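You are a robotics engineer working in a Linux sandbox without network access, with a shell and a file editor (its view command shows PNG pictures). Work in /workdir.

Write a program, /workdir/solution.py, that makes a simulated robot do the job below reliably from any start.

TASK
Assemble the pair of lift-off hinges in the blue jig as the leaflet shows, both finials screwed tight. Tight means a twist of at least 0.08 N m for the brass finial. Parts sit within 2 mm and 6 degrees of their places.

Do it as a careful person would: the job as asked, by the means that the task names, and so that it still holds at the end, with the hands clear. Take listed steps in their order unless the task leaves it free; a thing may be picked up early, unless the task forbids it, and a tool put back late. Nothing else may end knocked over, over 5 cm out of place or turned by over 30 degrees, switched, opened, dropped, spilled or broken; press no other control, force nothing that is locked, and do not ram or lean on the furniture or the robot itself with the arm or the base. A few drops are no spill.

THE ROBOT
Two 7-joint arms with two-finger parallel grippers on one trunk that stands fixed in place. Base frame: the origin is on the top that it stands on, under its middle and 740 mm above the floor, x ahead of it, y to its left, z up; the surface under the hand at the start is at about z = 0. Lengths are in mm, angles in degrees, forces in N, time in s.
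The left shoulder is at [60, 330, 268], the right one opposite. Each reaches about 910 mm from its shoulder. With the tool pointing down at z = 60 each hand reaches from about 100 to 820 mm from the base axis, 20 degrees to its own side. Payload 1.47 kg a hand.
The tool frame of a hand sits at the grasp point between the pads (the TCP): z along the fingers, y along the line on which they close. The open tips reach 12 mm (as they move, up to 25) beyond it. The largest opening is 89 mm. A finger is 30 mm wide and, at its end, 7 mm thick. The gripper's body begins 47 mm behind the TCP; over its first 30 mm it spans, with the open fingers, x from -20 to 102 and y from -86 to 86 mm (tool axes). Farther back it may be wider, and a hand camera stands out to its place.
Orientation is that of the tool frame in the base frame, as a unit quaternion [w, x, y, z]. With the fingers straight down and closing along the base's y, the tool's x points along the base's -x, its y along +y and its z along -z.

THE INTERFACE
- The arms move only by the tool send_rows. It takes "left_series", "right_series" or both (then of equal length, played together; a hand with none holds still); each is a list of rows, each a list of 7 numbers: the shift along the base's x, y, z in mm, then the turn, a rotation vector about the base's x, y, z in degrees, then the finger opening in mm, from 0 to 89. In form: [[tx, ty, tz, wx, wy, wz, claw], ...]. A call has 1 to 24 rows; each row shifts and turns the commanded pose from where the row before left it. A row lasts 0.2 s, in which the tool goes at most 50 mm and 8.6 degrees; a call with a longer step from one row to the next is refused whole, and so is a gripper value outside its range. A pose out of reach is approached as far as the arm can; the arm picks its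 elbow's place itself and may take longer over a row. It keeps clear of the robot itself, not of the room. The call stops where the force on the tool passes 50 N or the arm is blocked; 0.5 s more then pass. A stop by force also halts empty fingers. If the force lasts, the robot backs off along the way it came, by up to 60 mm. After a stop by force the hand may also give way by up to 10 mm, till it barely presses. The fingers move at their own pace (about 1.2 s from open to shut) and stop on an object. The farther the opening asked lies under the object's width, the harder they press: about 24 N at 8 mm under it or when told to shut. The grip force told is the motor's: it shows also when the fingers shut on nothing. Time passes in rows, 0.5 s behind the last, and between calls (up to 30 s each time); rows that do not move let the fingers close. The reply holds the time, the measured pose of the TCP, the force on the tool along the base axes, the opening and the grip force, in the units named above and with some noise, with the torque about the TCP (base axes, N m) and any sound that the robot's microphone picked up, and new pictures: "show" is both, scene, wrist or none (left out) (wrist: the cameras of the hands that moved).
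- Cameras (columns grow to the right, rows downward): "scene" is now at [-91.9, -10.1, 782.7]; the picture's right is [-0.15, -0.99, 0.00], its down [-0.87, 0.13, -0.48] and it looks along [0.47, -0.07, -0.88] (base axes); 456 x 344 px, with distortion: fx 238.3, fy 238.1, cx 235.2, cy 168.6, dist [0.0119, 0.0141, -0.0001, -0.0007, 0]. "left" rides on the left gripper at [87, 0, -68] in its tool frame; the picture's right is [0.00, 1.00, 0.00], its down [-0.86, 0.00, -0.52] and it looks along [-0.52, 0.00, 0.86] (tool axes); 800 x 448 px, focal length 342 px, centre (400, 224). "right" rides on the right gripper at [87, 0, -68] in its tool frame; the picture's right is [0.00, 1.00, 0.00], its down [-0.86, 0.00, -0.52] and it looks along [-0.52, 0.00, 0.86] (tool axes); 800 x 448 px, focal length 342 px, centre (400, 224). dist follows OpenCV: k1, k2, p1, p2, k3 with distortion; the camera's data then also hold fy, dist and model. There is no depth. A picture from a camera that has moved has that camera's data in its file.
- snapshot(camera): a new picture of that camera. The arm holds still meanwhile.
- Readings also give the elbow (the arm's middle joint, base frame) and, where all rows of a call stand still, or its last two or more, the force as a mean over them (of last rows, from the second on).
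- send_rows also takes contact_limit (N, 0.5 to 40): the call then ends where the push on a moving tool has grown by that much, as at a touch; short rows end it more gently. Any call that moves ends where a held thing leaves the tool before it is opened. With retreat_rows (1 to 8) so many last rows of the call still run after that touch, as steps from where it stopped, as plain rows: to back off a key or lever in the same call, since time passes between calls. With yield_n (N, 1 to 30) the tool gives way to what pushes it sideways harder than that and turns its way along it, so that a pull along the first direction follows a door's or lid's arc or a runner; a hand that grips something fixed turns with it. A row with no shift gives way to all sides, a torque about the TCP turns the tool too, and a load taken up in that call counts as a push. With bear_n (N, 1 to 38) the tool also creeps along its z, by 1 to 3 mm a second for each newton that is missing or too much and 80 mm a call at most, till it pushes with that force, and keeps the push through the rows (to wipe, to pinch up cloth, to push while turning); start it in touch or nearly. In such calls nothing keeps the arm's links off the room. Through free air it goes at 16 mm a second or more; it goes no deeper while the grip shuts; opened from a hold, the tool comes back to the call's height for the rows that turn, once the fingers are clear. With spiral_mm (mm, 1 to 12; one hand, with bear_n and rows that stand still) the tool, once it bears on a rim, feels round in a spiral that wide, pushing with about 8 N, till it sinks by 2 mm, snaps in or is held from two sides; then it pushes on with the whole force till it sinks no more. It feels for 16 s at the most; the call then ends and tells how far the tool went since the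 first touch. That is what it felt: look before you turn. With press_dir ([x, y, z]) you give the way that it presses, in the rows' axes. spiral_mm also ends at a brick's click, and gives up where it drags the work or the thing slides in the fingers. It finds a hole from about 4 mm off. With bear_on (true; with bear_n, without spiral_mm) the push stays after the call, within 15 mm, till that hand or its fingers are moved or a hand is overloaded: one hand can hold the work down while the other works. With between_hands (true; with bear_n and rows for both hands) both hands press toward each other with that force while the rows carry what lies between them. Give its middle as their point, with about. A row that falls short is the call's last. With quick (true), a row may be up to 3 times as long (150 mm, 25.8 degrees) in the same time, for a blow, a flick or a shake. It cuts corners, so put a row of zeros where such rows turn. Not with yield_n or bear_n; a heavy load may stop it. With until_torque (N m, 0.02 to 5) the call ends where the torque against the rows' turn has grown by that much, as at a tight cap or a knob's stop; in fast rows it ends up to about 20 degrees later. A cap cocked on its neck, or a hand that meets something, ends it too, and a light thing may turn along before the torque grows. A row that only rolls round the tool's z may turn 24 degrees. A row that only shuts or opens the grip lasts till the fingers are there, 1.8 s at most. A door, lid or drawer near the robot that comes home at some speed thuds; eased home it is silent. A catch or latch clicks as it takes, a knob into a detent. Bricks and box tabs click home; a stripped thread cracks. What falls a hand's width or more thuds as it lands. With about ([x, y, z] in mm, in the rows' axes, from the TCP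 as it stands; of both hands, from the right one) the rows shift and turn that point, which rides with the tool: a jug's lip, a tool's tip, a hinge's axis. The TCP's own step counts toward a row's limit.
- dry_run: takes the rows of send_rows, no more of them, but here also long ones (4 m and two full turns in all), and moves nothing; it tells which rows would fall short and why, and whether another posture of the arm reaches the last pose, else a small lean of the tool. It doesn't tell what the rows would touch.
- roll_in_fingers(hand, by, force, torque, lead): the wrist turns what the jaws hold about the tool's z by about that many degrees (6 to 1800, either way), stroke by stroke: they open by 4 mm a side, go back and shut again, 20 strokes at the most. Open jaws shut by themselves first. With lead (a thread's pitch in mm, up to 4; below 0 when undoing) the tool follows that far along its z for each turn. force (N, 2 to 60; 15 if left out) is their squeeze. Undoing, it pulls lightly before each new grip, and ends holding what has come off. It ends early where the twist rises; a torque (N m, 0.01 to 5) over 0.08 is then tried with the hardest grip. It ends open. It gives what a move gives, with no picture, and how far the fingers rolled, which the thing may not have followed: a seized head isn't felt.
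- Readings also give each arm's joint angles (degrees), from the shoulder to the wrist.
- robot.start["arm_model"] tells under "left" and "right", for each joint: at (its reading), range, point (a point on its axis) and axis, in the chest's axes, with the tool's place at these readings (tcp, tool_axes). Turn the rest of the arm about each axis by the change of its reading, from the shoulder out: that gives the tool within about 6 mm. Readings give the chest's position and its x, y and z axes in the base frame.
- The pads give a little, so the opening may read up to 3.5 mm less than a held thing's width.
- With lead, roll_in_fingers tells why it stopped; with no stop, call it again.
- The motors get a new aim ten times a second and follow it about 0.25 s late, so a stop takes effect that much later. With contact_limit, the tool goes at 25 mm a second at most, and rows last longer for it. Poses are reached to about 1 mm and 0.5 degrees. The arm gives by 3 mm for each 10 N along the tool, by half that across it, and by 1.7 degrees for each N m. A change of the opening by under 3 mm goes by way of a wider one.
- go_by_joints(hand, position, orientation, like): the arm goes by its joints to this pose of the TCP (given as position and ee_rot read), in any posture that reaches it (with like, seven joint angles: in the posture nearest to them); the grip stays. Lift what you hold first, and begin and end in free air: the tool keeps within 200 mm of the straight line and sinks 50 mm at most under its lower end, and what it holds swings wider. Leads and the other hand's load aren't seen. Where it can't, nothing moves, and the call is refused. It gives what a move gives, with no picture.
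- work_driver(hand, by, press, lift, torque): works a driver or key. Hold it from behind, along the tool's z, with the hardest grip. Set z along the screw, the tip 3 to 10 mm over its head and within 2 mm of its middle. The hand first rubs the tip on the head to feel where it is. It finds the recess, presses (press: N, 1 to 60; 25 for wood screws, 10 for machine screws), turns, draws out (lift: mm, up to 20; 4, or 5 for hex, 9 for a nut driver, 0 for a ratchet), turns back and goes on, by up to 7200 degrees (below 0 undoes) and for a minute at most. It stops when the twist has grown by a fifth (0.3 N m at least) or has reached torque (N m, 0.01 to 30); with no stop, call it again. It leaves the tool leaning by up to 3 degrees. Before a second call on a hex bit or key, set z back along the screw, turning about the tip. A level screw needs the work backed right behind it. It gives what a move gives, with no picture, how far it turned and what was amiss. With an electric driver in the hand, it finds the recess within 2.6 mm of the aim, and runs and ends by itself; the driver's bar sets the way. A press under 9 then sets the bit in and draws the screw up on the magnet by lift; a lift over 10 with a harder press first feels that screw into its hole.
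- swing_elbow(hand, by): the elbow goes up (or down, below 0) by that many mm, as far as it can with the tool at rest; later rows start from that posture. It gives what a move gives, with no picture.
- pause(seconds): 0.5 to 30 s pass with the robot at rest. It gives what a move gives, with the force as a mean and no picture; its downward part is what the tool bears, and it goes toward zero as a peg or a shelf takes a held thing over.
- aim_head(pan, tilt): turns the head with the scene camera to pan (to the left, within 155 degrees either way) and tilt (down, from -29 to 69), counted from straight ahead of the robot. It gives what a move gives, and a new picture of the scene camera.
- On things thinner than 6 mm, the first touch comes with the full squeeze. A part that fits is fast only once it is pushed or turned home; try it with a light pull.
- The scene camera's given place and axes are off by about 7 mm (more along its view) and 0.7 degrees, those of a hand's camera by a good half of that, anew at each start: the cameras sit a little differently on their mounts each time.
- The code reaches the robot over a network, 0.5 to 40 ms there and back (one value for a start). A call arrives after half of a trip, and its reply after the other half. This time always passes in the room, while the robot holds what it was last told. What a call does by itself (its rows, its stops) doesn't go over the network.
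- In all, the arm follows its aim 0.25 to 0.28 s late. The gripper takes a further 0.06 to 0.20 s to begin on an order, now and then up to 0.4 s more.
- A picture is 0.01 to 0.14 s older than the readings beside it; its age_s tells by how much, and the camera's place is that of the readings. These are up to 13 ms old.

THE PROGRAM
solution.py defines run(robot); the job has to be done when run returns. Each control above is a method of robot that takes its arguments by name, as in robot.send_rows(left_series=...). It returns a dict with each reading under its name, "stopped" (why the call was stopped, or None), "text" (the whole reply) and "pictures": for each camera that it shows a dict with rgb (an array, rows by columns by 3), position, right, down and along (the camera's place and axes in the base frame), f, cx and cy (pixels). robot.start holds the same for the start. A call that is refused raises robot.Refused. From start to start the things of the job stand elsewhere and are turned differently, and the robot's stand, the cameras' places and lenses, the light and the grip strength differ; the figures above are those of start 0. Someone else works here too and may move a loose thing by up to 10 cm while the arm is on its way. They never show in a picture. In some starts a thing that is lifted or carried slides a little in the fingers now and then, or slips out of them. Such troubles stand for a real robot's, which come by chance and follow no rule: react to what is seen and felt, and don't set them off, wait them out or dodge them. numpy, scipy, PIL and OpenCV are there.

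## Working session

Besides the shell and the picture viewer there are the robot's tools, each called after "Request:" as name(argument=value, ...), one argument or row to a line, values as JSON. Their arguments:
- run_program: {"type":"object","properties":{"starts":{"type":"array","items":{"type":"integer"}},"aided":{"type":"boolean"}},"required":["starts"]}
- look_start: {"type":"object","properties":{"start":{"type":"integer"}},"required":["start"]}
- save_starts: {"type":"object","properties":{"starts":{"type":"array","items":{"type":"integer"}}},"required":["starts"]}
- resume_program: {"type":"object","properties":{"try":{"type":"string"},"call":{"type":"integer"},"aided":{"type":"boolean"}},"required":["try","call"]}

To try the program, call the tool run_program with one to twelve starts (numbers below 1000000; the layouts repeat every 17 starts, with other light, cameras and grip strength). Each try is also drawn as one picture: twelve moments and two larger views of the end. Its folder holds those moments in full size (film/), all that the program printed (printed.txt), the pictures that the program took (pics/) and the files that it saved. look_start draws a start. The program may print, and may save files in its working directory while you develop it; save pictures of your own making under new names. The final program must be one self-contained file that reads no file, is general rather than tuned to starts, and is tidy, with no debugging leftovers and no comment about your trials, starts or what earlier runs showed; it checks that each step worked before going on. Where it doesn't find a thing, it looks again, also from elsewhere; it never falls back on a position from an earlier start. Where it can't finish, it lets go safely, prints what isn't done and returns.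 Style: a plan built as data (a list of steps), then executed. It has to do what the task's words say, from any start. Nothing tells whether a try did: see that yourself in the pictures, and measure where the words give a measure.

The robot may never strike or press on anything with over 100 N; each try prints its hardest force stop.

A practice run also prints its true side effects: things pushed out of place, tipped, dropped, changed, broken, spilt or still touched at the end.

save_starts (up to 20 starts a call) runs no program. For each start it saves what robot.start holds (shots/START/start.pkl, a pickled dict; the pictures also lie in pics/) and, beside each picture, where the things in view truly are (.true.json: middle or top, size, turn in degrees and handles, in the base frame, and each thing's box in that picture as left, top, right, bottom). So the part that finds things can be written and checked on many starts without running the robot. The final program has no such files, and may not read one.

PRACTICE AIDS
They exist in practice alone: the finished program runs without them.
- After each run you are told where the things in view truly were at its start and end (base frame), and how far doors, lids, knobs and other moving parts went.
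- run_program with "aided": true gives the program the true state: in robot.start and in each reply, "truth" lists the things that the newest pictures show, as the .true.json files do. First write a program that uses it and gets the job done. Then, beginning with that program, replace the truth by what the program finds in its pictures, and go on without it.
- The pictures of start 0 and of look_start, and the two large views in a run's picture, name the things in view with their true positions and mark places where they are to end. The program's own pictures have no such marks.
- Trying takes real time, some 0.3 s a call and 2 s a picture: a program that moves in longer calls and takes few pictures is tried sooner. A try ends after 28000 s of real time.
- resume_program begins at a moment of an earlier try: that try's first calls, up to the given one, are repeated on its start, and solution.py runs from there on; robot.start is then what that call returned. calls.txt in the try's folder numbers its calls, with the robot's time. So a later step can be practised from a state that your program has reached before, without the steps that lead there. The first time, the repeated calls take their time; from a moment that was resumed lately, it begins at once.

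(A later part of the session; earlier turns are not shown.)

```bash
cd /workdir && cat src/30_vision.py src/40_search.py
```

```text
# ---------------------------------------------------------------- pictures, and fitting shapes to them

MOUNT = Pose(turn(Z, 90) @ turn(X, -31.14), (86.69, 0, -67.91))   # a hand camera's design place on the tool


class Calibration:
    """What a camera's given pose is off by: on its mount, and as a shift against the arm's own readings."""

    def __init__(self):
        self.mount = np.zeros(6)
        self.shift = np.zeros(3)


class View:
    """One picture with its camera."""

    def __init__(self, picture, calibration, opening=None):
        self.rgb = np.asarray(picture["rgb"])
        axes = np.column_stack([picture["right"], picture["down"], picture["along"]])
        self.given = Pose(Rotation.from_matrix(axes).as_matrix(), picture["position"])
        self.focal = vec(picture["f"], picture.get("fy", picture["f"]))
        self.centre = vec(picture["cx"], picture["cy"]) - 0.5
        self.size = vec(*self.rgb.shape[1::-1])
        self.calibration = calibration
        self.opening = opening

    @property
    def camera(self):
        return self.given.nudged(self.calibration.mount).shifted(self.calibration.shift)

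    @property
    def tool(self):
        """Where the hand that bears the camera stood."""
        return (self.given @ MOUNT.inv()).shifted(self.calibration.shift)

    def features(self):
        """Brightness and two colour differences, in which edges are sought."""
        tone = (self.rgb.astype(np.float32) / 255 + 0.01) ** 0.6
        red, green, blue = tone[..., 0], tone[..., 1], tone[..., 2]
        return np.dstack([cv2.GaussianBlur(tone.mean(axis=2), (0, 0), 0.6),
                          cv2.GaussianBlur(red - blue, (0, 0), 1.0) * 0.6,
                          cv2.GaussianBlur(green - (red + blue) / 2, (0, 0), 1.0) * 0.6])

    def patches(self, level):
        """For each patch of 4 x 4 pixels, the point behind it at this height."""
        return self.on_level(np.stack(np.meshgrid(*(np.arange(1.5, size, 4) for size in self.size)), -1), level)

    def uncovered(self, bodies, level=0.0):
        points = self.patches(level)
        return self.sees(points.reshape(-1, 3), bodies, 0).reshape(points.shape[:2])

    def colours(self):
        """For each colour, how well each pixel fits it, from -1 to 1. The table top serves as white balance."""
        red, green, blue = np.moveaxis(np.log(cv2.GaussianBlur(self.rgb.astype(np.float32), (0, 0), 0.8) + 4), -1, 0)
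        tones, floor = np.dstack([blue - red, green - (red + blue) / 2, green]), self.patches(0)
        table = (np.abs(floor[..., 0] - 275) < 145) & (np.abs(floor[..., 1]) < 600) & self.uncovered([])
        cool, yellow, light = np.moveaxis(tones - np.median(tones[2::4, 2::4][table | ~table.any()], axis=0), -1, 0)
        grey = np.minimum((cool - 0.18) / 0.07, (0.7 - cool) / 0.1)
        fits = {"steel": np.minimum(grey, (light + 0.5) / 0.2), "paper": np.minimum(grey + 0.5, (light - 0.3) / 0.1),
                "brass": np.minimum((yellow - 0.16) / 0.06, (-cool - 0.15) / 0.15), "blue": (cool - 0.8) / 0.15}
        return {name: np.clip(values, -1, 1).astype(np.float16) for name, values in fits.items()}

    def evidence(self, colour, free):
        """The fit to a colour on the free patches, and 0 elsewhere."""
        free = cv2.erode(free.astype(np.uint8), np.ones((3, 3), np.uint8), borderValue=0)
        return self.colours[colour] * cv2.resize(free, self.rgb.shape[1::-1], interpolation=cv2.INTER_NEAREST)

    def pick(self, image, points):
        column, row = np.moveaxis(np.clip(self.project(points) + 0.5, 0, self.size - 1).astype(int), -1, 0)
        return image[row, column].astype(np.float32)

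    def project(self, points):
        q = self.camera.local(points)
        return q[..., :2] / np.maximum(q[..., 2:], 1.0) * self.focal + self.centre

    def rays(self, pixels):
        flat = (np.asarray(pixels, float) - self.centre) / self.focal
        return unit(np.concatenate([flat, np.ones(flat.shape[:-1] + (1,))], -1) @ self.camera.R.T)

    def on_level(self, pixels, z):
        """Where the rays through these pixels meet the height z."""
        rays, eye = self.rays(pixels), self.camera.p
        return eye + rays * ((z - eye[2]) / np.minimum(rays[..., 2:], -0.05))

    def sees(self, points, others=(), margin=6):
        """Which points are in the picture, and hidden neither by the fingers nor by the other bodies."""
        camera, pixels = self.camera, self.project(points)
        seen = (camera.local(points)[:, 2] > 25) & np.all((pixels > margin) & (pixels < self.size - margin), axis=1)
        screens = [(body.shape, body.pose, -0.2) for body in others]
        if self.opening is not None:
            screens.append((hand_shape(round(self.opening), False), self.tool, -0.3))
        for shape, pose, swell in screens:
            if seen.any():
                seen[seen] = ~shape.hides(pose.local(points[seen]), pose.local(camera.p), swell)
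        return seen

    def find_edges(self, pixels, normals, reach):
        """For each pixel, the offset along its normal to the likeliest edge, and that edge's contrast."""
        steps = np.arange(-reach - 1, reach + 1.01, 0.5)
        profile = 0
        for aside in (-1.5, 0, 1.5):
            start = pixels + aside * normals[:, ::-1] * (-1, 1)
            at = (start[:, None] + steps[None, :, None] * normals[:, None]).astype(np.float32)
            profile = profile + cv2.remap(self.features, at[..., 0], at[..., 1], cv2.INTER_CUBIC,
                                          borderMode=cv2.BORDER_REPLICATE) / 3
        slope, steps = np.linalg.norm(profile[:, 2:] - profile[:, :-2], axis=2), steps[1:-1]
        inner = slope[:, 1:-1]
        peaks = (inner > slope[:, :-2]) & (inner >= slope[:, 2:])
        merit = peaks * np.sqrt(inner) * np.exp(-0.5 * (steps[1:-1] / (0.6 * reach)) ** 2)
        best, row = merit.argmax(axis=1) + 1, np.arange(len(pixels))
        before, peak, after = slope[row, best - 1], slope[row, best], slope[row, best + 1]
        found = merit.max(axis=1) > 0
        offset = steps[best] + 0.25 * (before - after) / np.minimum(before - 2 * peak + after, -1e-9)
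        return offset * found, peak * found


FREE = (20, 20, 20, 20, 20, 20)
FLAT = (10, 10, 0.01, 0.01, 0.01, 10)


class Body:
    """A shape at a place. A fit may move it by slack: three lengths and three angles in the axes of a pivot."""

    def __init__(self, kind, shape, pose, slack=FREE, pivot=None):
        self.kind, self.shape, self.pose, self.slack = kind, shape, pose, vec(*slack)
        self.pivot = pose.inv() @ (pivot or pose)
        self.support = 0.0       # the share of its visible outline that the last fit found edges for
        self.cover = 0.0         # how much of its colour the pictures show inside its silhouette
        self.merit = 0.0         # how well edges and colour together bear out its pose

    @property
    def middle(self):
        return self.pose.at(self.shape.middle)

    @property
    def heights(self):
        return self.pose.at(self.shape.probes)[:, 2]

    def gap(self, points):
        return self.shape.distance(self.pose.local(points))

    def moved(self, pose, slack=FREE, pivot=None):
        return Body(self.kind, self.shape, pose, slack, pivot)

    def room(self, others, enough=15.0):
        """How far it stays from the nearest of the other bodies, up to enough."""
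        least = enough
        for other in others:
            if other.gap(self.middle) - norm(np.ptp(self.shape.bounds, axis=0)) / 2 < least:
                for a, b in ((self, other), (other, self)):
                    points, (lo, hi) = (b.pose.inv() @ a.pose).at(a.shape.probes), b.shape.bounds
                    points = points[np.all((points > lo - enough) & (points < hi + enough), axis=1)]
                    least = min(least, b.shape.distance(points).min(initial=least))
        return least


def visible_outline(body, view, others, spacing):
    """The points of a body's outline that show in a view, their pixels, and the outline's normals there."""
    camera = view.camera
    points, tangents = body.shape.outline(body.pose.local(camera.p), spacing)
    points, tangents = body.pose.at(points), tangents @ body.pose.R.T
    pixels = view.project(points)
    along = view.project(points + 0.1 * tangents) - pixels
    across_view = np.linalg.norm(along, axis=1) * camera.local(points)[:, 2] > 0.02 * view.focal[0]
    seen = across_view & view.sees(points, [body, *others])
    return points[seen], pixels[seen], unit(along[seen])[:, ::-1] * (1, -1)


def drift(body, view, earlier):
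    """How far, in pixels, the edges of a body have gone up or down between two pictures from the same place."""
    _, pixels, normals = visible_outline(body, view, [], 0.7)
    level = np.abs(normals[:, 1]) > 0.6
    if level.sum() < 4:
        return math.inf
    offsets, contrasts = zip(*(picture.find_edges(pixels[level], normals[level], 5) for picture in (view, earlier)))
    contrast = np.min(contrasts, axis=0) + 1e-4
    return np.quantile(np.abs(np.subtract(*offsets)), 0.5, weights=(contrast / (contrast + 0.024)) ** 2, method="inverted_cdf")


def fit(bodies, views, reaches=(6, 4, 2, 2), others=(), calibrations=(), spacing=2.0, depth_slack=0.001):
    """Moves the bodies, and corrects the given calibrations, till outlines lie on the pictures' edges.

    With depth_slack, a body may look as large in each view as if it were that much nearer or farther.
    """
    slack = np.concatenate([body.slack for body in bodies] + [(3, 3, 3, 0.5, 0.5, 0.5)] * len(calibrations)
                           + [[depth_slack] * len(views)])
    size, stiffness, degree = len(slack), 1 / slack ** 2, math.pi / 180
    starts = [body.pose @ body.pivot for body in bodies]
    for reach in reaches:
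        pivots = [body.pose @ body.pivot for body in bodies]
        rows, facts = [np.zeros((0, size))], [np.zeros((0, 4))]
        for (k, view), (i, body) in itertools.product(enumerate(views), enumerate(bodies)):
            points, pixels, normals = visible_outline(body, view, [b for b in (*bodies, *others) if b is not body], spacing)
            if len(points) < 4:
                continue
            offset, contrast = view.find_edges(pixels, normals, reach)
            camera, q = view.camera, view.camera.local(points)
            gain = (np.c_[normals, -(normals * q[:, :2]).sum(axis=1) / q[:, 2]] * view.focal[0] / q[:, 2:]) @ camera.R.T
            row = np.zeros((len(points), size))
            row[:, 6 * i:6 * i + 6] = np.c_[gain @ pivots[i].R, np.cross(points - pivots[i].p, gain) @ pivots[i].R * degree]
            row[:, -1 - k] = gain @ unit(points.mean(axis=0) - camera.p)
            if view.calibration in calibrations:
                at = 6 * (len(bodies) + calibrations.index(view.calibration))
                row[:, at:at + 6] = -np.c_[gain @ camera.R, np.cross(points - camera.p, gain) @ camera.R * degree]
            rows.append(row)
            facts.append(np.c_[offset, contrast, np.linalg.norm(gain, axis=1), np.full(len(row), i)])
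        rows, (offset, contrast, scale, owner) = np.vstack(rows), np.vstack(facts).T
        moved = np.concatenate([start.step_to(pivot) for start, pivot in zip(starts, pivots)]
                               + [calibration.mount for calibration in calibrations] + [np.zeros(len(views))])
        trust, step = (contrast / (contrast + 0.024)) ** 2 * (contrast > 0.006), np.zeros(size)
        for softness in np.geomspace(0.6 * reach, 0.2 * reach, 8):
            weight = trust / (1 + ((offset - rows @ step) / softness) ** 2)
            normal = rows.T @ (rows * weight[:, None]) + np.diag(stiffness)
            step = np.linalg.solve(normal, rows.T @ (weight * offset) - stiffness * moved)
        for i, body in enumerate(bodies):
            body.pose = pivots[i].nudged(step[6 * i:6 * i + 6]) @ body.pivot.inv()
        for i, calibration in enumerate(calibrations, len(bodies)):
            calibration.mount = calibration.mount + step[6 * i:6 * i + 6]
    hit = np.clip(contrast / 0.02 - 0.25, 0, 1) * np.exp(-0.5 * (offset - rows @ step) ** 2 / (0.5 + (0.22 * scale) ** 2))
    for i, body in enumerate(bodies):
        body.support = hit[owner == i].sum() / max((owner == i).sum(), 12)


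# ---------------------------------------------------------------- finding things by colour and outline

class Search:
    """Looks for a kind of thing in some views, past the bodies that are already known."""

    def __init__(self, kind, views, known, spot=None):
        self.kind, self.shape, self.random = kind, SHAPES[kind], np.random.default_rng(1)
        self.near = [] if spot is None else [body for body in known if body.gap(spot) < 90]
        if spot is not None:
            views = [view for view in views if view.sees(spot[None])[0]]
            views = sorted(views, key=lambda view: norm(view.camera.p - spot))[:5]
        self.views, self.maps = views, []
        for view in views:
            free = view.uncovered([body for body in known if body.kind not in FIXTURES])
            if self.near:
                free &= view.uncovered([body for body in self.near if body.kind in FIXTURES], spot[2] + 4)
            self.maps.append(view.evidence(COLOURS[kind], free))

    def spots(self, lo, hi, cell=3.0):
        """The middles of the patches between two corners on whose colour the views agree, largest first."""
        grid = np.stack(np.meshgrid(*(np.arange(a, b + 1, step) for a, b, step in zip(lo, hi, (cell, cell, 2 * cell))),
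                                    indexing="ij"), -1)
        votes = [view.pick(image, grid) for view, image in zip(self.views, self.maps)]
        agreed = np.sum(votes, axis=0) / (np.count_nonzero(votes, axis=0) + 0.7 * (len(votes) > 1) + 1e-3)
        plan = cv2.morphologyEx((agreed.max(axis=2) > 0.45).astype(np.uint8), cv2.MORPH_CLOSE, np.ones((3, 3), np.uint8))
        count, labels, stats, _ = cv2.connectedComponentsWithStats(plan)
        least = 0.2 * np.prod(np.sort(np.diff(self.shape.bounds, axis=0)[0])[1:]) / cell ** 2
        weight = np.maximum(agreed - 0.3, 0) ** 2
        return [np.average(grid[labels == i].reshape(-1, 3), axis=0, weights=weight[labels == i].ravel())
                for i in 1 + np.argsort(-stats[1:, cv2.CC_STAT_AREA]) if stats[i, cv2.CC_STAT_AREA] >= least]

    def cover(self, turns, middles):
        """For many poses at once: the colour evidence inside the silhouettes, and their size."""
        points, areas = self.shape.skin
        points = (points - self.shape.middle) @ turns.transpose(0, 2, 1) + middles[:, None]
        areas = areas @ turns.transpose(0, 2, 1)
        total, size = np.zeros((2, len(turns)))
        for view, image in zip(self.views, self.maps):
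            values, sight = view.pick(image, points), (view.camera.p - middles) / 250
            seen = np.maximum(areas @ (sight / (sight ** 2).sum(axis=1, keepdims=True) ** 1.5)[:, :, None], 0)[..., 0]
            total, size = total + (values * seen).sum(axis=1), size + (np.abs(values) * seen).sum(axis=1)
        return total - size * 0.03 * np.maximum(-points[..., 2].min(axis=1), 0), size

    def climb(self, turns, middles, spread, keep=12):
        """Improves the best of these poses by random steps; spread is their first size along and about the base's axes."""
        best = np.argsort(-self.cover(turns, middles)[0])[:keep]
        turns, middles = turns[best], middles[best]
        for scale in np.geomspace(1, 0.15, 16):
            steps = self.random.normal(size=(len(turns), 24, 6)) * spread * scale
            steps *= self.random.random(steps.shape) < 0.45
            steps[:, 0] = 0
            turns = from_rotvec(steps[..., 3:].reshape(-1, 3)) @ np.repeat(turns, 24, axis=0)
            middles = (middles[:, None] + steps[..., :3]).reshape(-1, 3)
            scores = self.cover(turns, middles)[0].reshape(-1, 24)
            best = (scores.argmax(axis=1) + 24 * np.arange(len(scores)))[np.argsort(-scores.max(axis=1))]
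            turns, middles = turns[best], middles[best]
        return [Pose(R, middle - R @ self.shape.middle) for R, middle in zip(turns, middles)]

    def standing(self, middle, reach, yaws, axes):
        """Likely poses of a big thing that stands on the table within reach of middle, turned by up to yaws."""
        offsets = self.random.uniform(-1, 1, (1500, 3)) * (*reach, 0)
        turns = from_rotvec(np.outer(self.random.uniform(-yaws, yaws, 1500), Z)) @ axes
        return self.climb(turns, middle + offsets, vec(*np.multiply(reach, 0.15), 0, 0, 0, 0.2 * yaws), 5)

    def judge(self, pose, reaches=(4, 2, 2), slack=FREE):
        """The thing fitted to the edges from this pose on, with a merit that is near 1 where it really lies."""
        body = Body(self.kind, self.shape, pose, slack, Pose(None, pose.at(self.shape.middle)))
        fit([body], self.views, reaches, self.near, spacing=1.5)
        total, size = self.cover(body.pose.R[None], body.middle[None])
        body.merit, body.cover = body.support * (3 + total[0] / (size[0] + 0.01)) / 4, max(total[0], 1e-6)
        return body

    def confirm(self, pose, slack):
        """The same for a pose that is expected. Upright steel mirrors what is round it, so its edges alone count."""
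        body = self.judge(pose, (7, 4, 2, 2), slack)
        if COLOURS[self.kind] == "steel" and pose.R[2, 2] ** 2 > 0.5:
            body.merit = 0.85 * body.support
        return body

    def at_rest(self, body):
        """A round part fitted anew as standing, and as lying, squarely on what is under it."""
        for axis in (Z, body.pose.R[:, 2] * (1, 1, 0) + 0.01 * X):
            R = axes_from(axis, X)
            pose = Pose(R, body.middle - R @ self.shape.middle)
            points = pose.at(self.shape.probes)
            foot = points[points[:, 2] < points[:, 2].min() + 0.5]
            drop = min([foot[:, 2].min(), *(other.gap(foot + 5 * Z).max() - 5 for other in self.near if other.kind in FIXTURES)])
            if abs(drop) < 5:
                yield self.judge(pose.shifted(-drop * Z), slack=FLAT)

    def part_at(self, spot):
        """The likeliest way in which a part lies at this spot."""
        span, middle = np.ptp(self.shape.bounds, axis=0).max(), self.shape.middle
        turns = Rotation.random(1500, self.random).as_matrix()
        middles = spot + self.random.normal(size=(1500, 3)) * (1 + span / 40)
        poses = self.climb(turns, middles, vec(*[2 + span / 20] * 3, 18, 18, 18))
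        flips = [turn(axis, 180) for axis in {"ring": (), "pin": (), "finial": (X,)}.get(self.kind, (X, Y, Z))]
        poses[1:1] = [poses[0] @ Pose(flip, middle - flip @ middle) for flip in flips]
        axes, distinct = [0, 2] if "leaf" in self.kind else [2], []
        for pose in poses:
            if all(max(angle_between(pose.R[:, i], other.R[:, i]) for i in axes) > 25 for other in distinct):
                distinct.append(pose)
        bodies = [self.judge(pose, (3 + span // 12, 3 + span // 30, 3, 2, 2)) for pose in distinct[:6]]
        if self.kind == "finial":
            bodies = [body for body in bodies if body.pose.R[2, 2] > -0.5] or bodies
        resting = [] if "leaf" in self.kind else [rest for body in bodies for rest in self.at_rest(body)]
        for body in bodies + resting:
            body.merit *= np.clip(1.3 + 0.2 * min(body.room(self.near, 1), body.heights.min()), 0.3, 1)
        return max(bodies + resting, key=lambda body: body.merit * body.cover * (1.15 if body in resting else 1))
```

```bash
cd /workdir && cat src/50_arm.py src/55_grasps.py
```

```text
# ---------------------------------------------------------------- one arm

DOWN = np.diag([-1.0, 1, -1])
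SHOULDER = vec(60, 330, 268)
EASY_JOINTS = [0, -35, 0, 130, 0, 85, -90]


class Trouble(Exception):
    """Something did not go as planned."""


class Stuck(Trouble):
    """An arm does not get to where it should."""


def attitude(yaw, lean=0.0):
    """Tool axes with the fingers down, turned by yaw, and leaning so that they point to the camera's side."""
    return turn(Z, yaw) @ turn(Y, lean) @ DOWN


def swing_and_twist(R):
    """Tool axes as a rotation vector that tips the fingers from the vertical, and a yaw."""
    swing = to_rotvec(rotation_between(-Z, R[:, 2]))
    level = from_rotvec(-swing) @ R @ DOWN
    return swing, math.degrees(math.atan2(level[1, 0], level[0, 0]))


class Arm:
    def __init__(self, robot, name):
        self.robot, self.name, self.side = robot, name, 1 if name == "left" else -1
        self.calibration, self.camera_gaps = Calibration(), []
        self.load, self.hold, self.use = None, None, None    # what it holds, how it lies in the tool's axes, and what for
        self.hold_view = None                                # its own picture of the load, from when the hold was known
        self.read(robot.start)
        self.aim, self.claw = self.pose, min(self.opening, 89.0)

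    def read(self, reply):
        w, x, y, z = reply[self.name + "_ee_rot"]
        self.pose = Pose(Rotation.from_quat([x, y, z, w]).as_matrix(), reply[self.name + "_position"])
        self.opening, self.joints = reply[self.name + "_width"], reply[self.name + "_joint angles"]
        self.stopped = reply["stopped"]
        if self.load:
            self.load.pose = self.pose @ self.hold

    def wrist(self, pose):
        """Where the wrist stands from the shoulder: ahead, to the outer side, and above."""
        return pose.at((0, 0, -247)) * (1, self.side, 1) - SHOULDER

    def bearing(self, pose):
        ahead, outward, _ = self.wrist(pose)
        return math.degrees(math.atan2(-outward, ahead))

    def strain(self, pose):
        """A guess at how awkward a pose is for the arm; above 1 it may be out of reach."""
        (swing, yaw), wrist = swing_and_twist(pose.R), self.wrist(pose)
        roll = (yaw * self.side + 0.6 * self.bearing(pose) + 10) % 360 - 180
        span = norm(wrist - 76 * unit(wrist * (1, 1, 0)))
        return ((roll / 160) ** 4 + (norm(swing) / 90) ** 2 + max(210 - norm(wrist[:2]), 0) / 45
                + max(150 - span, 0) / 40 + max(span - 500, 0) / 70)

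    def bodies(self, pose, opening=None):
        """The hand and its load with the TCP at this pose."""
        hand = Body("hand", hand_shape(round(self.opening if opening is None else opening)), pose)
        return [hand, self.load.moved(pose @ self.hold)] if self.load else [hand]

    def sweep(self, path, step=40.0, spin=8.0, other_way=False):
        """The poses, one for each row, along a path. Wide turns go the way that the last joint has room for."""
        poses, roll = [self.aim], self.joints[6]
        for goal in path:
            start = poses[-1]
            (swing, yaw), (end_swing, end_yaw) = swing_and_twist(start.R), swing_and_twist(goal.R)
            roll += 0.6 * (self.bearing(goal) - self.bearing(start))
            twist = (end_yaw - yaw + 180) % 360 - 180
            if abs(twist) > 25:
                ways = sorted((twist, twist - math.copysign(360, twist)), key=lambda way: abs(roll + self.side * way))
                twist = ways[other_way]
            roll += self.side * twist
            count = max(1, math.ceil(norm(goal.p - start.p) / step), math.ceil(math.hypot(norm(end_swing - swing), twist) / spin))
            for share in np.arange(1, count + 1) / count:
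                R = from_rotvec(swing + (end_swing - swing) * share) @ attitude(yaw + twist * share)
                poses.append(Pose(R, start.p + (goal.p - start.p) * share))
        return poses[1:]

    def rows(self, poses):
        return [[*map(float, b.p - a.p), *map(float, to_rotvec(b.R @ a.R.T)), float(self.claw)]
                for a, b in zip([self.aim, *poses], poses)]

    def can_follow(self, poses):
        corners = poses[::-math.ceil(len(poses) / 24)][::-1]
        try:
            return "every row is in reach" in self.robot.dry_run(**{self.name + "_series": self.rows(corners)})["text"]
        except self.robot.Refused:
            return False

    def follow(self, poses, **options):
        """Sends the rows. Tells whether all of them ran."""
        for first in range(0, len(poses), 24):
            start, batch = self.pose, poses[first:first + 24]
            self.read(self.robot.send_rows(**{self.name + "_series": self.rows(batch)}, **options))
            miss = self.pose.step_to(batch[-1])
            if not self.stopped and (norm(miss[:3]) > 10 or norm(miss[3:]) > 5):
                self.stopped = f"the {self.name} arm fell short of its aim"
            self.aim = self.pose if self.stopped else batch[-1]
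            if self.load and (self.opening < 1.2 or "left the tool" in (self.stopped or "")):
                lost, self.load = self.load, None
                behind = unit(start.p - self.pose.p) * min(60, norm(start.p - self.pose.p))
                lost.pose = lost.pose.shifted(vec(*behind[:2], 10 - lost.middle[2]))
                self.grip(30)
                raise Trouble(f"the {lost.name} has slipped out of the {self.name} hand")
            if self.stopped:
                return False
        return True

    def go(self, poses):
        if not self.follow(poses):
            raise Stuck(self.stopped)

    def move(self, goal, step=40.0):
        self.go(self.sweep([goal], step))

    def feel(self, goal, force, step=3.0):
        """Goes slowly toward goal. Tells whether a touch ended the way."""
        return not self.follow(self.sweep([goal], step, 2.0), contact_limit=force)

    def creep(self, goal, trust=0.0):
        """A slow move through free air, after which the aim is corrected by this share of the arm's error."""
        if self.feel(goal, 7, 5):
            raise Trouble(f"the {self.name} hand met something on its way")
        self.aim = self.aim.toward(self.pose, trust)

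    def unwind(self, goal):
        """Goes to a pose in free air by the joints, into the posture that leaves them most room."""
        x, y, z, w = map(float, Rotation.from_matrix(goal.R).as_quat())
        self.read(self.robot.go_by_joints(hand=self.name, position=goal.p.tolist(), orientation=[w, x, y, z], like=EASY_JOINTS))
        self.aim = self.pose

    def grip(self, opening):
        self.claw = opening
        self.follow([self.aim])

    def look(self):
        view = View(self.robot.snapshot(camera=self.name)["pictures"][self.name], self.calibration, self.opening)
        self.camera_gaps.append(self.pose.p - (view.given @ MOUNT.inv()).p)
        self.calibration.shift = np.mean(self.camera_gaps, axis=0)
        return view


# ---------------------------------------------------------------- ways to take hold of a part

FIT, PASS, STAND, SHIFT = range(4)     # what a grasp is good for: assembly, a change of hands, standing a part up, moving it

# From its upper end: where the fingers are on a part's x axis, how far down its z axis the tips come, the width there,
# and how much of that depth may be given up to a lean of the hand.
FROM_ABOVE = {"frame leaf": (29, 72, 3, 0), "door leaf": (26, 72, 3, 0), "pin": (0, 55, 7.8, 4),
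              "ring": (0, 1.1, 15.8, 1.8), "finial": (0, 9, 16.6, 3)}
# From its side: places along its z axis with the x of both sides there, and how far past them the tips may come.
ACROSS = {"door leaf": ([(25, 8.2, 40), (33, 8.2, 40), (17, 8.2, 40), (62, -8, 40), (74, -8, 40)], (5, 1.4)),
          "frame leaf": ([(25, -8, 50), (35, -8, 50), (66, 8.2, 50), (80, 8.2, 50)], (5, 1.4)),
          "pin": ([(18, -3.9, 3.9), (8, -3.9, 3.9), (38, -3.9, 3.9)], (3.4,)),
          "ring": ([(3, -7.9, 7.9), (8, -7.9, 7.9)], (7, 4)),
          "finial": ([(z, -8.3, 8.3) for z in (12, 9, 15, 18, 20, 22)], (7.3, 5, 3))}


class Grasp:
    def __init__(self, use, tool, part_pose, width, cost):
        self.use, self.tool, self.part_pose, self.width, self.cost = use, tool, part_pose, width, cost
        self.hold = tool.inv() @ part_pose
        self.opening = width + (12 if width > 25 else 17 if width > 5 else 21)


def flipped(part_pose, kind):
    middle = SHAPES[kind].middle
    return part_pose @ Pose(turn(X, 180), middle - turn(X, 180) @ middle)


def tool_from_above(kind, spin=0, lean=0):
    """The tool's pose in the axes of a part that it holds for assembly; with spin 0 the camera is on a leaf's knuckle side."""
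    x, tips, width, spare = FROM_ABOVE[kind]
    R = attitude(spin, lean)
    rising = R[:, 0] * np.sign(lean)
    corner = vec(x, 0, tips) - rising * (1, 1, 0) * min(15, spare / max(rising[2], 1e-6))
    return Pose(R, corner + 15 * rising - tip_reach(width) * R[:, 2])


def grasps_from_above(kind, pose):
    width = FROM_ABOVE[kind][2]
    if pose.R[2, 2] < 0.5:
        return
    if "leaf" in kind:
        yield from (Grasp(FIT, pose @ tool_from_above(kind, spin), pose, width, spin / 180) for spin in (0, 180))
        return
    for spin, lean in itertools.product(range(0, 360, 15), (0, 12, -12, 22, -22)):
        spun = Pose(axes_from(pose.R[:, 2], X) @ turn(Z, spin), pose.p)
        use = STAND if kind == "finial" and lean else FIT
        yield Grasp(use, spun @ tool_from_above(kind, 0, lean), spun, width, abs(lean) / 40)


def grasps_by_the_plate(kind, pose):
    """Pinches for a leaf that stands on an edge."""
    normal = pose.R[:, 1]
    if "leaf" in kind and abs(normal[2]) < 0.75:
        down = unit(-Z + normal * normal[2])
        plate = pose.at([(x, 0, z) for x in (24, 28) for z in (14, 50, 86)])
        for point, sense in itertools.product(plate, (1, -1)):
            yield Grasp(SHIFT, Pose(axes_from(down, sense * np.cross(normal, down)), point - 20 * down), pose, 3, 2)


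def grasps_across(kind, pose):
    axis = pose.R[:, 2]
    if abs(axis[2]) > 0.93:
        return
    level = unit(np.cross(Z, axis))
    if "leaf" not in kind:
        pose = Pose(axes_from(axis, level), pose.p)
    level = level * np.sign(level @ pose.R[:, 0] + 1e-9)
    closing = unit(pose.R[:, 0] + (level - pose.R[:, 0]) * min(1, 12 / max(angle_between(level, pose.R[:, 0]), 1)))
    down = np.cross(closing, axis)
    down = down * -np.sign(down[2])
    places, depths = ACROSS[kind]
    for (rank, (z, *sides)), depth, lean, sense in itertools.product(enumerate(places), depths, range(-60, 61, 15), (1, -1)):
        contacts, width = pose.at([(x, 0, z) for x in sides]), sides[1] - sides[0]
        sine, cosine = math.sin(math.radians(lean)), math.cos(math.radians(lean))
        forward = down * cosine - axis * sine
        corner = contacts.mean(axis=0) + down * (depth + abs(np.diff(contacts @ down)[0]) / 2)
        tips = corner - 15 * np.sign(lean) * (axis * cosine + down * sine)
        tool = Pose(axes_from(forward, sense * np.cross(closing, forward)), tips - forward * tip_reach(width))
        if forward[2] > -0.45:
            continue
        grasp = Grasp(SHIFT, tool, pose, width, 0.1 * rank + 0.05 * (depths[0] - depth))
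        if kind in ("finial", "ring"):
            line = grasp.hold.at(np.outer(np.linspace(*((6, 18.5) if kind == "finial" else (0, 6)), 26), Z))
            gripped = np.mean((np.abs(line[:, 0]) < 15) & (line[:, 2] < tip_reach(width)))
            under = pose.local(tool.at(hand_shape(round(width)).probes))[:, 2].min()
            if gripped < 0.33:
                continue
            if lean >= 30 and (under > 0.5 or kind == "ring"):
                grasp.use = STAND
            grasp.cost = 2 * (1 - gripped) + 0.05 * (depths[0] - depth)
        else:
            taker = Body("hand", hand_shape(25), pose @ tool_from_above(kind, 90 * (kind == "pin")))
            if z < 36 and abs(lean) <= 15 and taker.room([Body("hand", hand_shape(round(width)), tool)]) >= 15:
                grasp.use = PASS
            grasp.cost += 0.3 * (tool.R[:, 0] @ axis > 0) + abs(lean) / 30 * (1 + abs(z - 55) / 20)
        yield grasp


def grasps_of(part):
    poses = [part.pose, flipped(part.pose, part.kind)] if part.kind in ("pin", "ring") else [part.pose]
    return [grasp for pose in poses for family in (grasps_from_above, grasps_across, grasps_by_the_plate)
            for grasp in family(part.kind, pose)]
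```

```bash
cd /workdir && cat src/60_bench.py src/70_crew.py
```

```text
# ---------------------------------------------------------------- what stands on the table

# A part's place in the jig: its yaw at the left station, its height, and how far above that it begins to enter.
PLACES = {"frame leaf": (90, 10, 18), "pin": (0, 22, 35), "ring": (0, 57, 41), "door leaf": (-90, 10, 35),
          "finial": (0, 105, 4)}
# Where a part is first looked for, on the jig's left: its yaw, its middle, and how far round that it may lie.
STORES = {"frame leaf": (90, (20, 239, 58), 0), "pin": (0, (-85, 195, 46), 0), "ring": (0, (-85, 240, 27), 75),
          "door leaf": (0, (0, 240, 5), 720), "finial": (0, (0, 240, 13), 720)}
HOLDERS = (("rack", rack_shape, (20, 280, 0)), ("block", block_shape, (-85, 240, 0)))
LEAFLET_MIDDLE, LEAFLET_LEAN = (230, 0, 134), 29.5
PATCH = vec(-290, -470, 0), vec(190, 470, 0)      # the corners of this job's patch of the table, from the jig
CONVINCING = 0.42                                 # the least merit at which a part counts as found


def name_of(kind, side):
    return f"{HANDS[side < 0]} {kind}"


class Part(Body):
    def __init__(self, kind, side, jig):
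        (yaw, height, self.entry), (store_yaw, store, self.scatter) = PLACES[kind], STORES[kind]
        self.side, self.goal = side, jig @ Pose(turn(Z, side * yaw), (0, side * STATION, height))
        self.store = jig @ Pose(turn(Z, side * store_yaw), vec(1, side, 1) * store) @ Pose(None, -SHAPES[kind].middle)
        super().__init__(kind, SHAPES[kind], self.store)
        self.name = name_of(kind, side)
        self.sure, self.done, self.failures, self.misses = False, False, 0, 0

    def off_goal(self):
        """How far it is from its place: aside and in height (mm), and in angle (degrees)."""
        shift = self.middle - self.goal.at(self.shape.middle)
        angles = [angle_between(self.pose.R[:, i], self.goal.R[:, i]) for i in ((0, 2) if "leaf" in self.kind else (2,))]
        return norm(shift[:2]), shift[2], min(angles[0], 180 - angles[0]) if self.kind in ("pin", "ring") else max(angles)


class Bench:
    def __init__(self):
        self.table = Body("table", solid([((-100, -700, -40), (700, 700, 0))]), Pose())
        self.posts = [Body("robot", solid(rods=[(0, 70, 50), (0, 350, 42)]), Pose())]
        self.posts += [Body("robot", solid(rods=[(0, 14, 65), (0, 330, 51)]), Pose(None, (60, side * 330, 0))) for side in (1, -1)]
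        self.jig, self.fixtures, self.leaflet, self.limits, self.parts = Pose(None, (300, 0, 0)), [], [], [], {}

    def known(self, but=None):
        return [*self.posts, *self.fixtures, *self.leaflet, *(part for part in self.parts.values() if part is not but)]

    def obstacles(self, but=None):
        return self.known(but) + self.limits

    def hinges(self):
        """The two hinges as they will stand in the end."""
        return [part.moved(part.goal) for part in self.parts.values()]

    def set_leaflet(self, pose):
        self.leaflet = [Body("leaflet", solid([((0, -212, -6), (170, 212, 297))]), pose)]

    def glimpse_jig(self, view):
        """Finds the jig roughly. The leaflet behind it, the wall and the neighbours' patches are kept clear of."""
        search = Search("jig", [view], self.posts)
        for spot in search.spots((100, -500, 12), (600, 500, 12), 5)[:1]:
            pose = search.standing(spot, (30, 30), 80, np.eye(3))[0]
            self.jig = Pose(pose.R, pose.p * (1, 1, 0))
            R = self.jig.R @ turn(Y, LEAFLET_LEAN)
            self.set_leaflet(Pose(R, self.jig.at(LEAFLET_MIDDLE) - R @ SHAPES["leaflet"].middle))
            zones = [((700, -700, 0), (800, 700, 500))]
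            for side in (1, -1):
                zones += [((-100, pose.p[1] + side * PATCH[1][1], 0), (700, side * 900, 45)),
                          ((-100, side * 700, 0), (700, side * 900, 200))]
            self.limits = [Body("limit", solid([zone]), Pose()) for zone in zones]
            return True
        return False

    def measure_fixtures(self, views):
        """Fits the jig, the racks and the blocks, and with them the hand cameras' places on their mounts."""
        pose = Search("jig", views, self.posts).standing(self.jig.at(SHAPES["jig"].middle), (40, 40), 10, self.jig.R)[0]
        layout = [("jig", SHAPES["jig"], vec(0, 0, 0))]
        layout += [(kind, shape(side), place * vec(1, side, 1)) for kind, shape, place in HOLDERS for side in (1, -1)]
        plates, calibrations = Shape(), list(dict.fromkeys(view.calibration for view in views))
        for _, shape, place in layout:
            plates.box(*(shape.boxes[0] + place), "top")
        whole = Body("jig", plates, Pose(pose.R, pose.p * (1, 1, 0)), FLAT)
        fit([whole], views, (16, 12, 8, 6, 4), calibrations=calibrations, spacing=5)
        fixtures = [Body(kind, shape, whole.pose @ Pose(None, place), np.divide(FLAT, 5)) for kind, shape, place in layout]
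        fit(fixtures, views, (3, 2, 2), calibrations=calibrations, spacing=3)
        if fixtures[0].support < 0.55:
            raise Trouble("the pictures do not show the jig clearly")
        self.jig, self.fixtures = fixtures[0].pose, fixtures

    def measure_leaflet(self, views, scene):
        search = Search("leaflet", [scene, *views], self.posts)
        poses = search.standing(self.jig.at(LEAFLET_MIDDLE), (110, 220), 20, self.jig.R @ turn(Y, LEAFLET_LEAN))
        sheets = [Body("leaflet", search.shape, pose, (10, 10, 0.3, 1, 0.05, 2)) for pose in poses[:3]]
        for sheet in sheets:
            fit([sheet], views, (20, 14, 8, 4, 2), spacing=5)
        self.set_leaflet(max(sheets, key=lambda sheet: sheet.support).pose)

    def list_parts(self, views):
        self.parts = {}
        for kind in PLACES:
            for side in (1, -1):
                part = self.parts[kind, side] = Part(kind, side, self.jig)
                part.sure = self.recognise(part, views, [] if part.scatter else [part.store], part.middle, part.scatter)
            left, right = self.parts[kind, 1], self.parts[kind, -1]
            if left.middle[1] < right.middle[1]:
                left.pose, left.sure, right.pose, right.sure = right.pose, right.sure, left.pose, left.sure

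    def measure_hinge(self, side, views, screens=()):
        """Fits what is assembled at a station, where it has a little play. Returns how far its top part stands aside."""
        stack = [part for part in self.parts.values() if part.side == side and part.done]
        if not stack:
            return np.zeros(3)
        bodies = [part.moved(part.pose, (0.5, 0.5, 0.01, 0.01, 0.01, 1)) for part in stack]
        fit(bodies, views, (6, 4, 2, 2), [*self.fixtures[:1], *screens], spacing=1.5)
        shown = [body.pose.p - part.goal.p for part, body in zip(stack, bodies) if body.support > 0.45 and part.kind != "ring"]
        aside = ([stack[-1].pose.p - stack[-1].goal.p] + shown)[-1] * (1, 1, 0)
        for part in stack:
            part.pose = part.goal.shifted(aside)
        return aside

    def review(self, views):
        """Finds all the loose parts anew."""
        for part in self.parts.values():
            if part.scatter and not part.done:
                part.sure = self.recognise(part, views, [part.pose], part.middle, 130)

    def recognise(self, part, views, guesses, centre, reach):
        """Seeks the part at the guessed poses, and by its colour within reach of centre. Tells whether it is found."""
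        known, found = self.known(part), []
        for pose in guesses:
            middle = pose.at(part.shape.middle)
            body = Search(part.kind, views, known, middle).confirm(pose, (1, 1, 1, 0.5, 0.5, 1))
            if body.merit > CONVINCING and norm(body.middle - middle) < 5:
                found.append((body.merit + 0.03, body))
                centre, reach = middle, min(reach, 1.5 * np.ptp(part.shape.bounds, axis=0).max()) * (middle[2] < 40)
        if reach:
            lo, hi = np.maximum(centre - reach, self.jig.p + PATCH[0]), np.minimum(centre + reach, self.jig.p + PATCH[1])
            for spot in Search(part.kind, views, known).spots((*lo[:2], 3), (*hi[:2], 51))[:4]:
                body = Search(part.kind, views, known, spot).part_at(spot)
                found.append((body.merit, body))
        merit, body = max(found, key=lambda pair: pair[0], default=(0, None))
        if merit > CONVINCING:
            part.pose = body.pose
        return merit > CONVINCING


# ---------------------------------------------------------------- both arms: getting about, and looking

# The views over one half of the patch: the point looked at from the jig, the TCP's height, its yaw and its lean.
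OVERVIEW = (((-40, 300), 280, 90, 25), ((-10, 130), 175, 50, 12), ((-30, 230), 170, 135, 10),
            ((-70, 200), 280, 180, 15), ((-50, 60), 260, 215, 15), ((-20, 300), 190, 255, 20))


def viewpoint(target, R, height):
    """The tool's pose, with these axes and at this height, from which its camera looks at target."""
    sight, eye = R @ MOUNT.R @ vec(0, -0.15, 1), R @ MOUNT.p
    return Pose(R, target - eye + sight * (height + eye[2] - target[2]) / sight[2])


def hidden_share(part, eye, screens):
    points = part.pose.at(part.shape.skin[0][:30])
    return np.any([body.shape.hides(body.pose.local(points), body.pose.local(eye)) for body in screens], axis=0).mean()


class Crew:
    def __init__(self, robot, bench):
        self.robot, self.bench, self.random = robot, bench, np.random.default_rng(2)
        self.arms = [Arm(robot, name) for name in HANDS]

    def other(self, arm):
        return self.arms[arm is self.arms[0]]

    def holder(self, part):
        return next((arm for arm in self.arms if arm.load is part), None)

    def room(self, arm, pose, enough=15.0):
        """How far the hand and its load would stay from everything else."""
        others = self.bench.obstacles(arm.load) + self.other(arm).bodies(self.other(arm).pose)[:1]
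        return min(body.room(others, enough) for body in arm.bodies(pose))

    def raised(self, arm, pose):
        """The pose, lifted till hand and load pass over all that stands on the table."""
        tops = [part.heights.max() for part in self.bench.parts.values() if not self.holder(part)]
        lowest = min(body.heights.min() for body in arm.bodies(pose))
        return pose.shifted(max(max([110, *tops]) + 18 - lowest, 0) * Z)

    def route(self, arm, goal, beyond=()):
        """Rows that go up, over and down to goal, from where the arm can also reach the poses beyond; or None."""
        start, end = self.raised(arm, arm.aim), self.raised(arm, goal)
        hub, margin = vec(300, arm.side * 130, 290), min(10, self.room(arm, start) - 1)
        for vias, other_way in itertools.product(([], [Pose(start.R, hub), Pose(end.R, hub)]), (False, True)):
            legs = [start, *vias, end, goal, *beyond]
            up, over, down, further = (arm.sweep(legs[:count], other_way=other_way)
                                       for count in (1, 2 + len(vias), 3 + len(vias), None))
            if all(self.room(arm, pose, 10) >= margin for pose in over[len(up):]) and arm.can_follow(further):
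                return down
        return None

    def ready(self, arm):
        """Lifts the hand over everything; empty fingers open, out of the camera's sight."""
        above = self.raised(arm, arm.aim)
        if above.p[2] > arm.aim.p[2] + 3:
            arm.move(above, 25)
        if not arm.load and arm.claw < 85:
            arm.grip(89)

    def park(self, arm):
        """Takes the hand up and out to its side, and eases the arm there."""
        place = Pose(attitude(arm.side * 90), (280, arm.side * np.clip(430 + arm.side * self.bench.jig.p[1], 380, 520), 320))
        if norm(arm.aim.step_to(place)) > 30:
            self.ready(arm)
            arm.follow(self.route(arm, place) or arm.sweep([arm.aim.shifted(max(300 - arm.aim.p[2], 0) * Z)]))
        if norm(arm.aim.step_to(place)) > 30 or np.abs(np.subtract(arm.joints, EASY_JOINTS)).max() > 60:
            arm.unwind(place)

    def reach_for(self, options):
        """Goes to the first of the options (arm, goal, poses beyond, ...) that can be reached, and returns it."""
        for option in itertools.islice(options, 40):
            arm, goal, beyond = option[:3]
            if not self.other(arm).load:
                self.park(self.other(arm))
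            rows = self.route(arm, goal, beyond)
            if rows:
                return rows, option
        raise Stuck("no arm finds a way there")

    def scene(self):
        """Pictures of the head's camera: as it stands, and then turned to other sides."""
        yield View(self.robot.snapshot(camera="scene")["pictures"]["scene"], Calibration())
        for pan in (0, 25, -25):
            yield View(self.robot.aim_head(pan=pan, tilt=58)["pictures"]["scene"], Calibration())

    def overview(self, veer=0.0):
        views = []
        for arm in self.arms:
            self.park(self.other(arm))
            self.ready(arm)
            for (x, y), height, yaw, lean in OVERVIEW:
                pose = viewpoint(self.bench.jig.at((x, y * arm.side, 10)), attitude((yaw - veer) * arm.side, lean), height)
                rows = self.route(arm, pose.shifted(max(200 - norm(arm.wrist(pose)[:2]), 0) * X))
                if rows:
                    arm.follow(rows)
                    views.append(arm.look())
        return views

    def look_round(self, part, count=3):
        """Near views of the place where the part is thought to be, from different sides."""
        target, known = part.middle, self.bench.known(part)
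        arm = min(self.arms, key=lambda arm: norm(arm.wrist(Pose(DOWN, target))) + 0.1 * norm(arm.aim.p - target))
        self.ready(arm)
        options, views = [], []
        for yaw, lean, height in itertools.product(range(0, 360, 30), (-15, 0, 20), (100, 165, 230)):
            pose = viewpoint(target, attitude(yaw, lean), height)
            eye = pose.at(MOUNT.p)
            cost = arm.strain(pose) + abs(norm(eye - target) - 150) / 120 + 2 * hidden_share(part, eye, known)
            options.append((cost, pose, eye - target))

        def rank(option):
            return option[0] + sum(max(2 - angle_between(option[2], view.camera.p - target) / 22, 0) for view in views)

        for _ in range(count):
            rows, _ = self.reach_for((arm, pose, []) for _, pose, _ in sorted(options, key=rank) if self.room(arm, pose) >= 15)
            arm.follow(rows)
            views.append(arm.look())
        return views

    def side_poses(self, holder):
        """Poses from which the other hand sees a held part, best along the line on which the fingers shut."""
        arm, part, options = self.other(holder), holder.load, []
        screens = [body for body in self.bench.known(part) if body.gap(part.middle) < 120] + holder.bodies(holder.pose)[:1]
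        own_sight = unit(holder.pose.at(MOUNT.p) - part.middle)
        for bearing, slope, roll, distance in itertools.product(range(0, 360, 20), (45, 60), range(0, 360, 45), (140, 180)):
            R = turn(Z, bearing) @ turn(Y, slope) @ attitude(roll)
            pose = Pose(R, part.middle - R @ (55, 0, distance))
            cost, eye = arm.strain(pose), pose.at(MOUNT.p)
            if cost < 1.2:
                sight = unit(eye - part.middle)
                cost += 3 * hidden_share(part, eye, screens) + (sight @ own_sight) ** 2 - 0.6 * abs(sight @ holder.pose.R[:, 1])
                options.append((cost + distance / 200 + 0.2 * part.failures * self.random.random(), pose))
        return (pose for _, pose in sorted(options, key=lambda option: option[0]) if self.room(arm, pose, 18) >= 18)

    def side_view(self, holder):
        arm = self.other(holder)
        self.ready(arm)
        arm.follow(self.reach_for((arm, pose, []) for pose in self.side_poses(holder))[0])
        view = arm.look()
        self.park(arm)
        return view

    def find(self, part):
        """Looks for a part where it was last, then round there, then all over the patch."""
        part.sure = self.find_near(part, 130)
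        for veer in (0, 25):
            if not part.sure and self.bench.recognise(part, self.overview(veer), [], part.middle, 1000):
                part.sure = self.find_near(part, 40)
        if not part.sure:
            raise Trouble(f"the {part.name} is nowhere to be seen")

    def find_near(self, part, reach):
        views, guesses = self.look_round(part), [part.pose]
        if norm((part.pose.p - part.goal.p)[:2]) < 30:
            aside = self.bench.measure_hinge(part.side, views, [part])
            guesses += [part.goal.shifted(aside + height * Z) for height in range(0, min(part.entry, 18) + 1, 4)]
        if norm((part.pose.p - part.store.p)[:2]) < 30 and not part.scatter:
            guesses.append(part.store)
        return self.bench.recognise(part, views, guesses, part.middle, reach)
```

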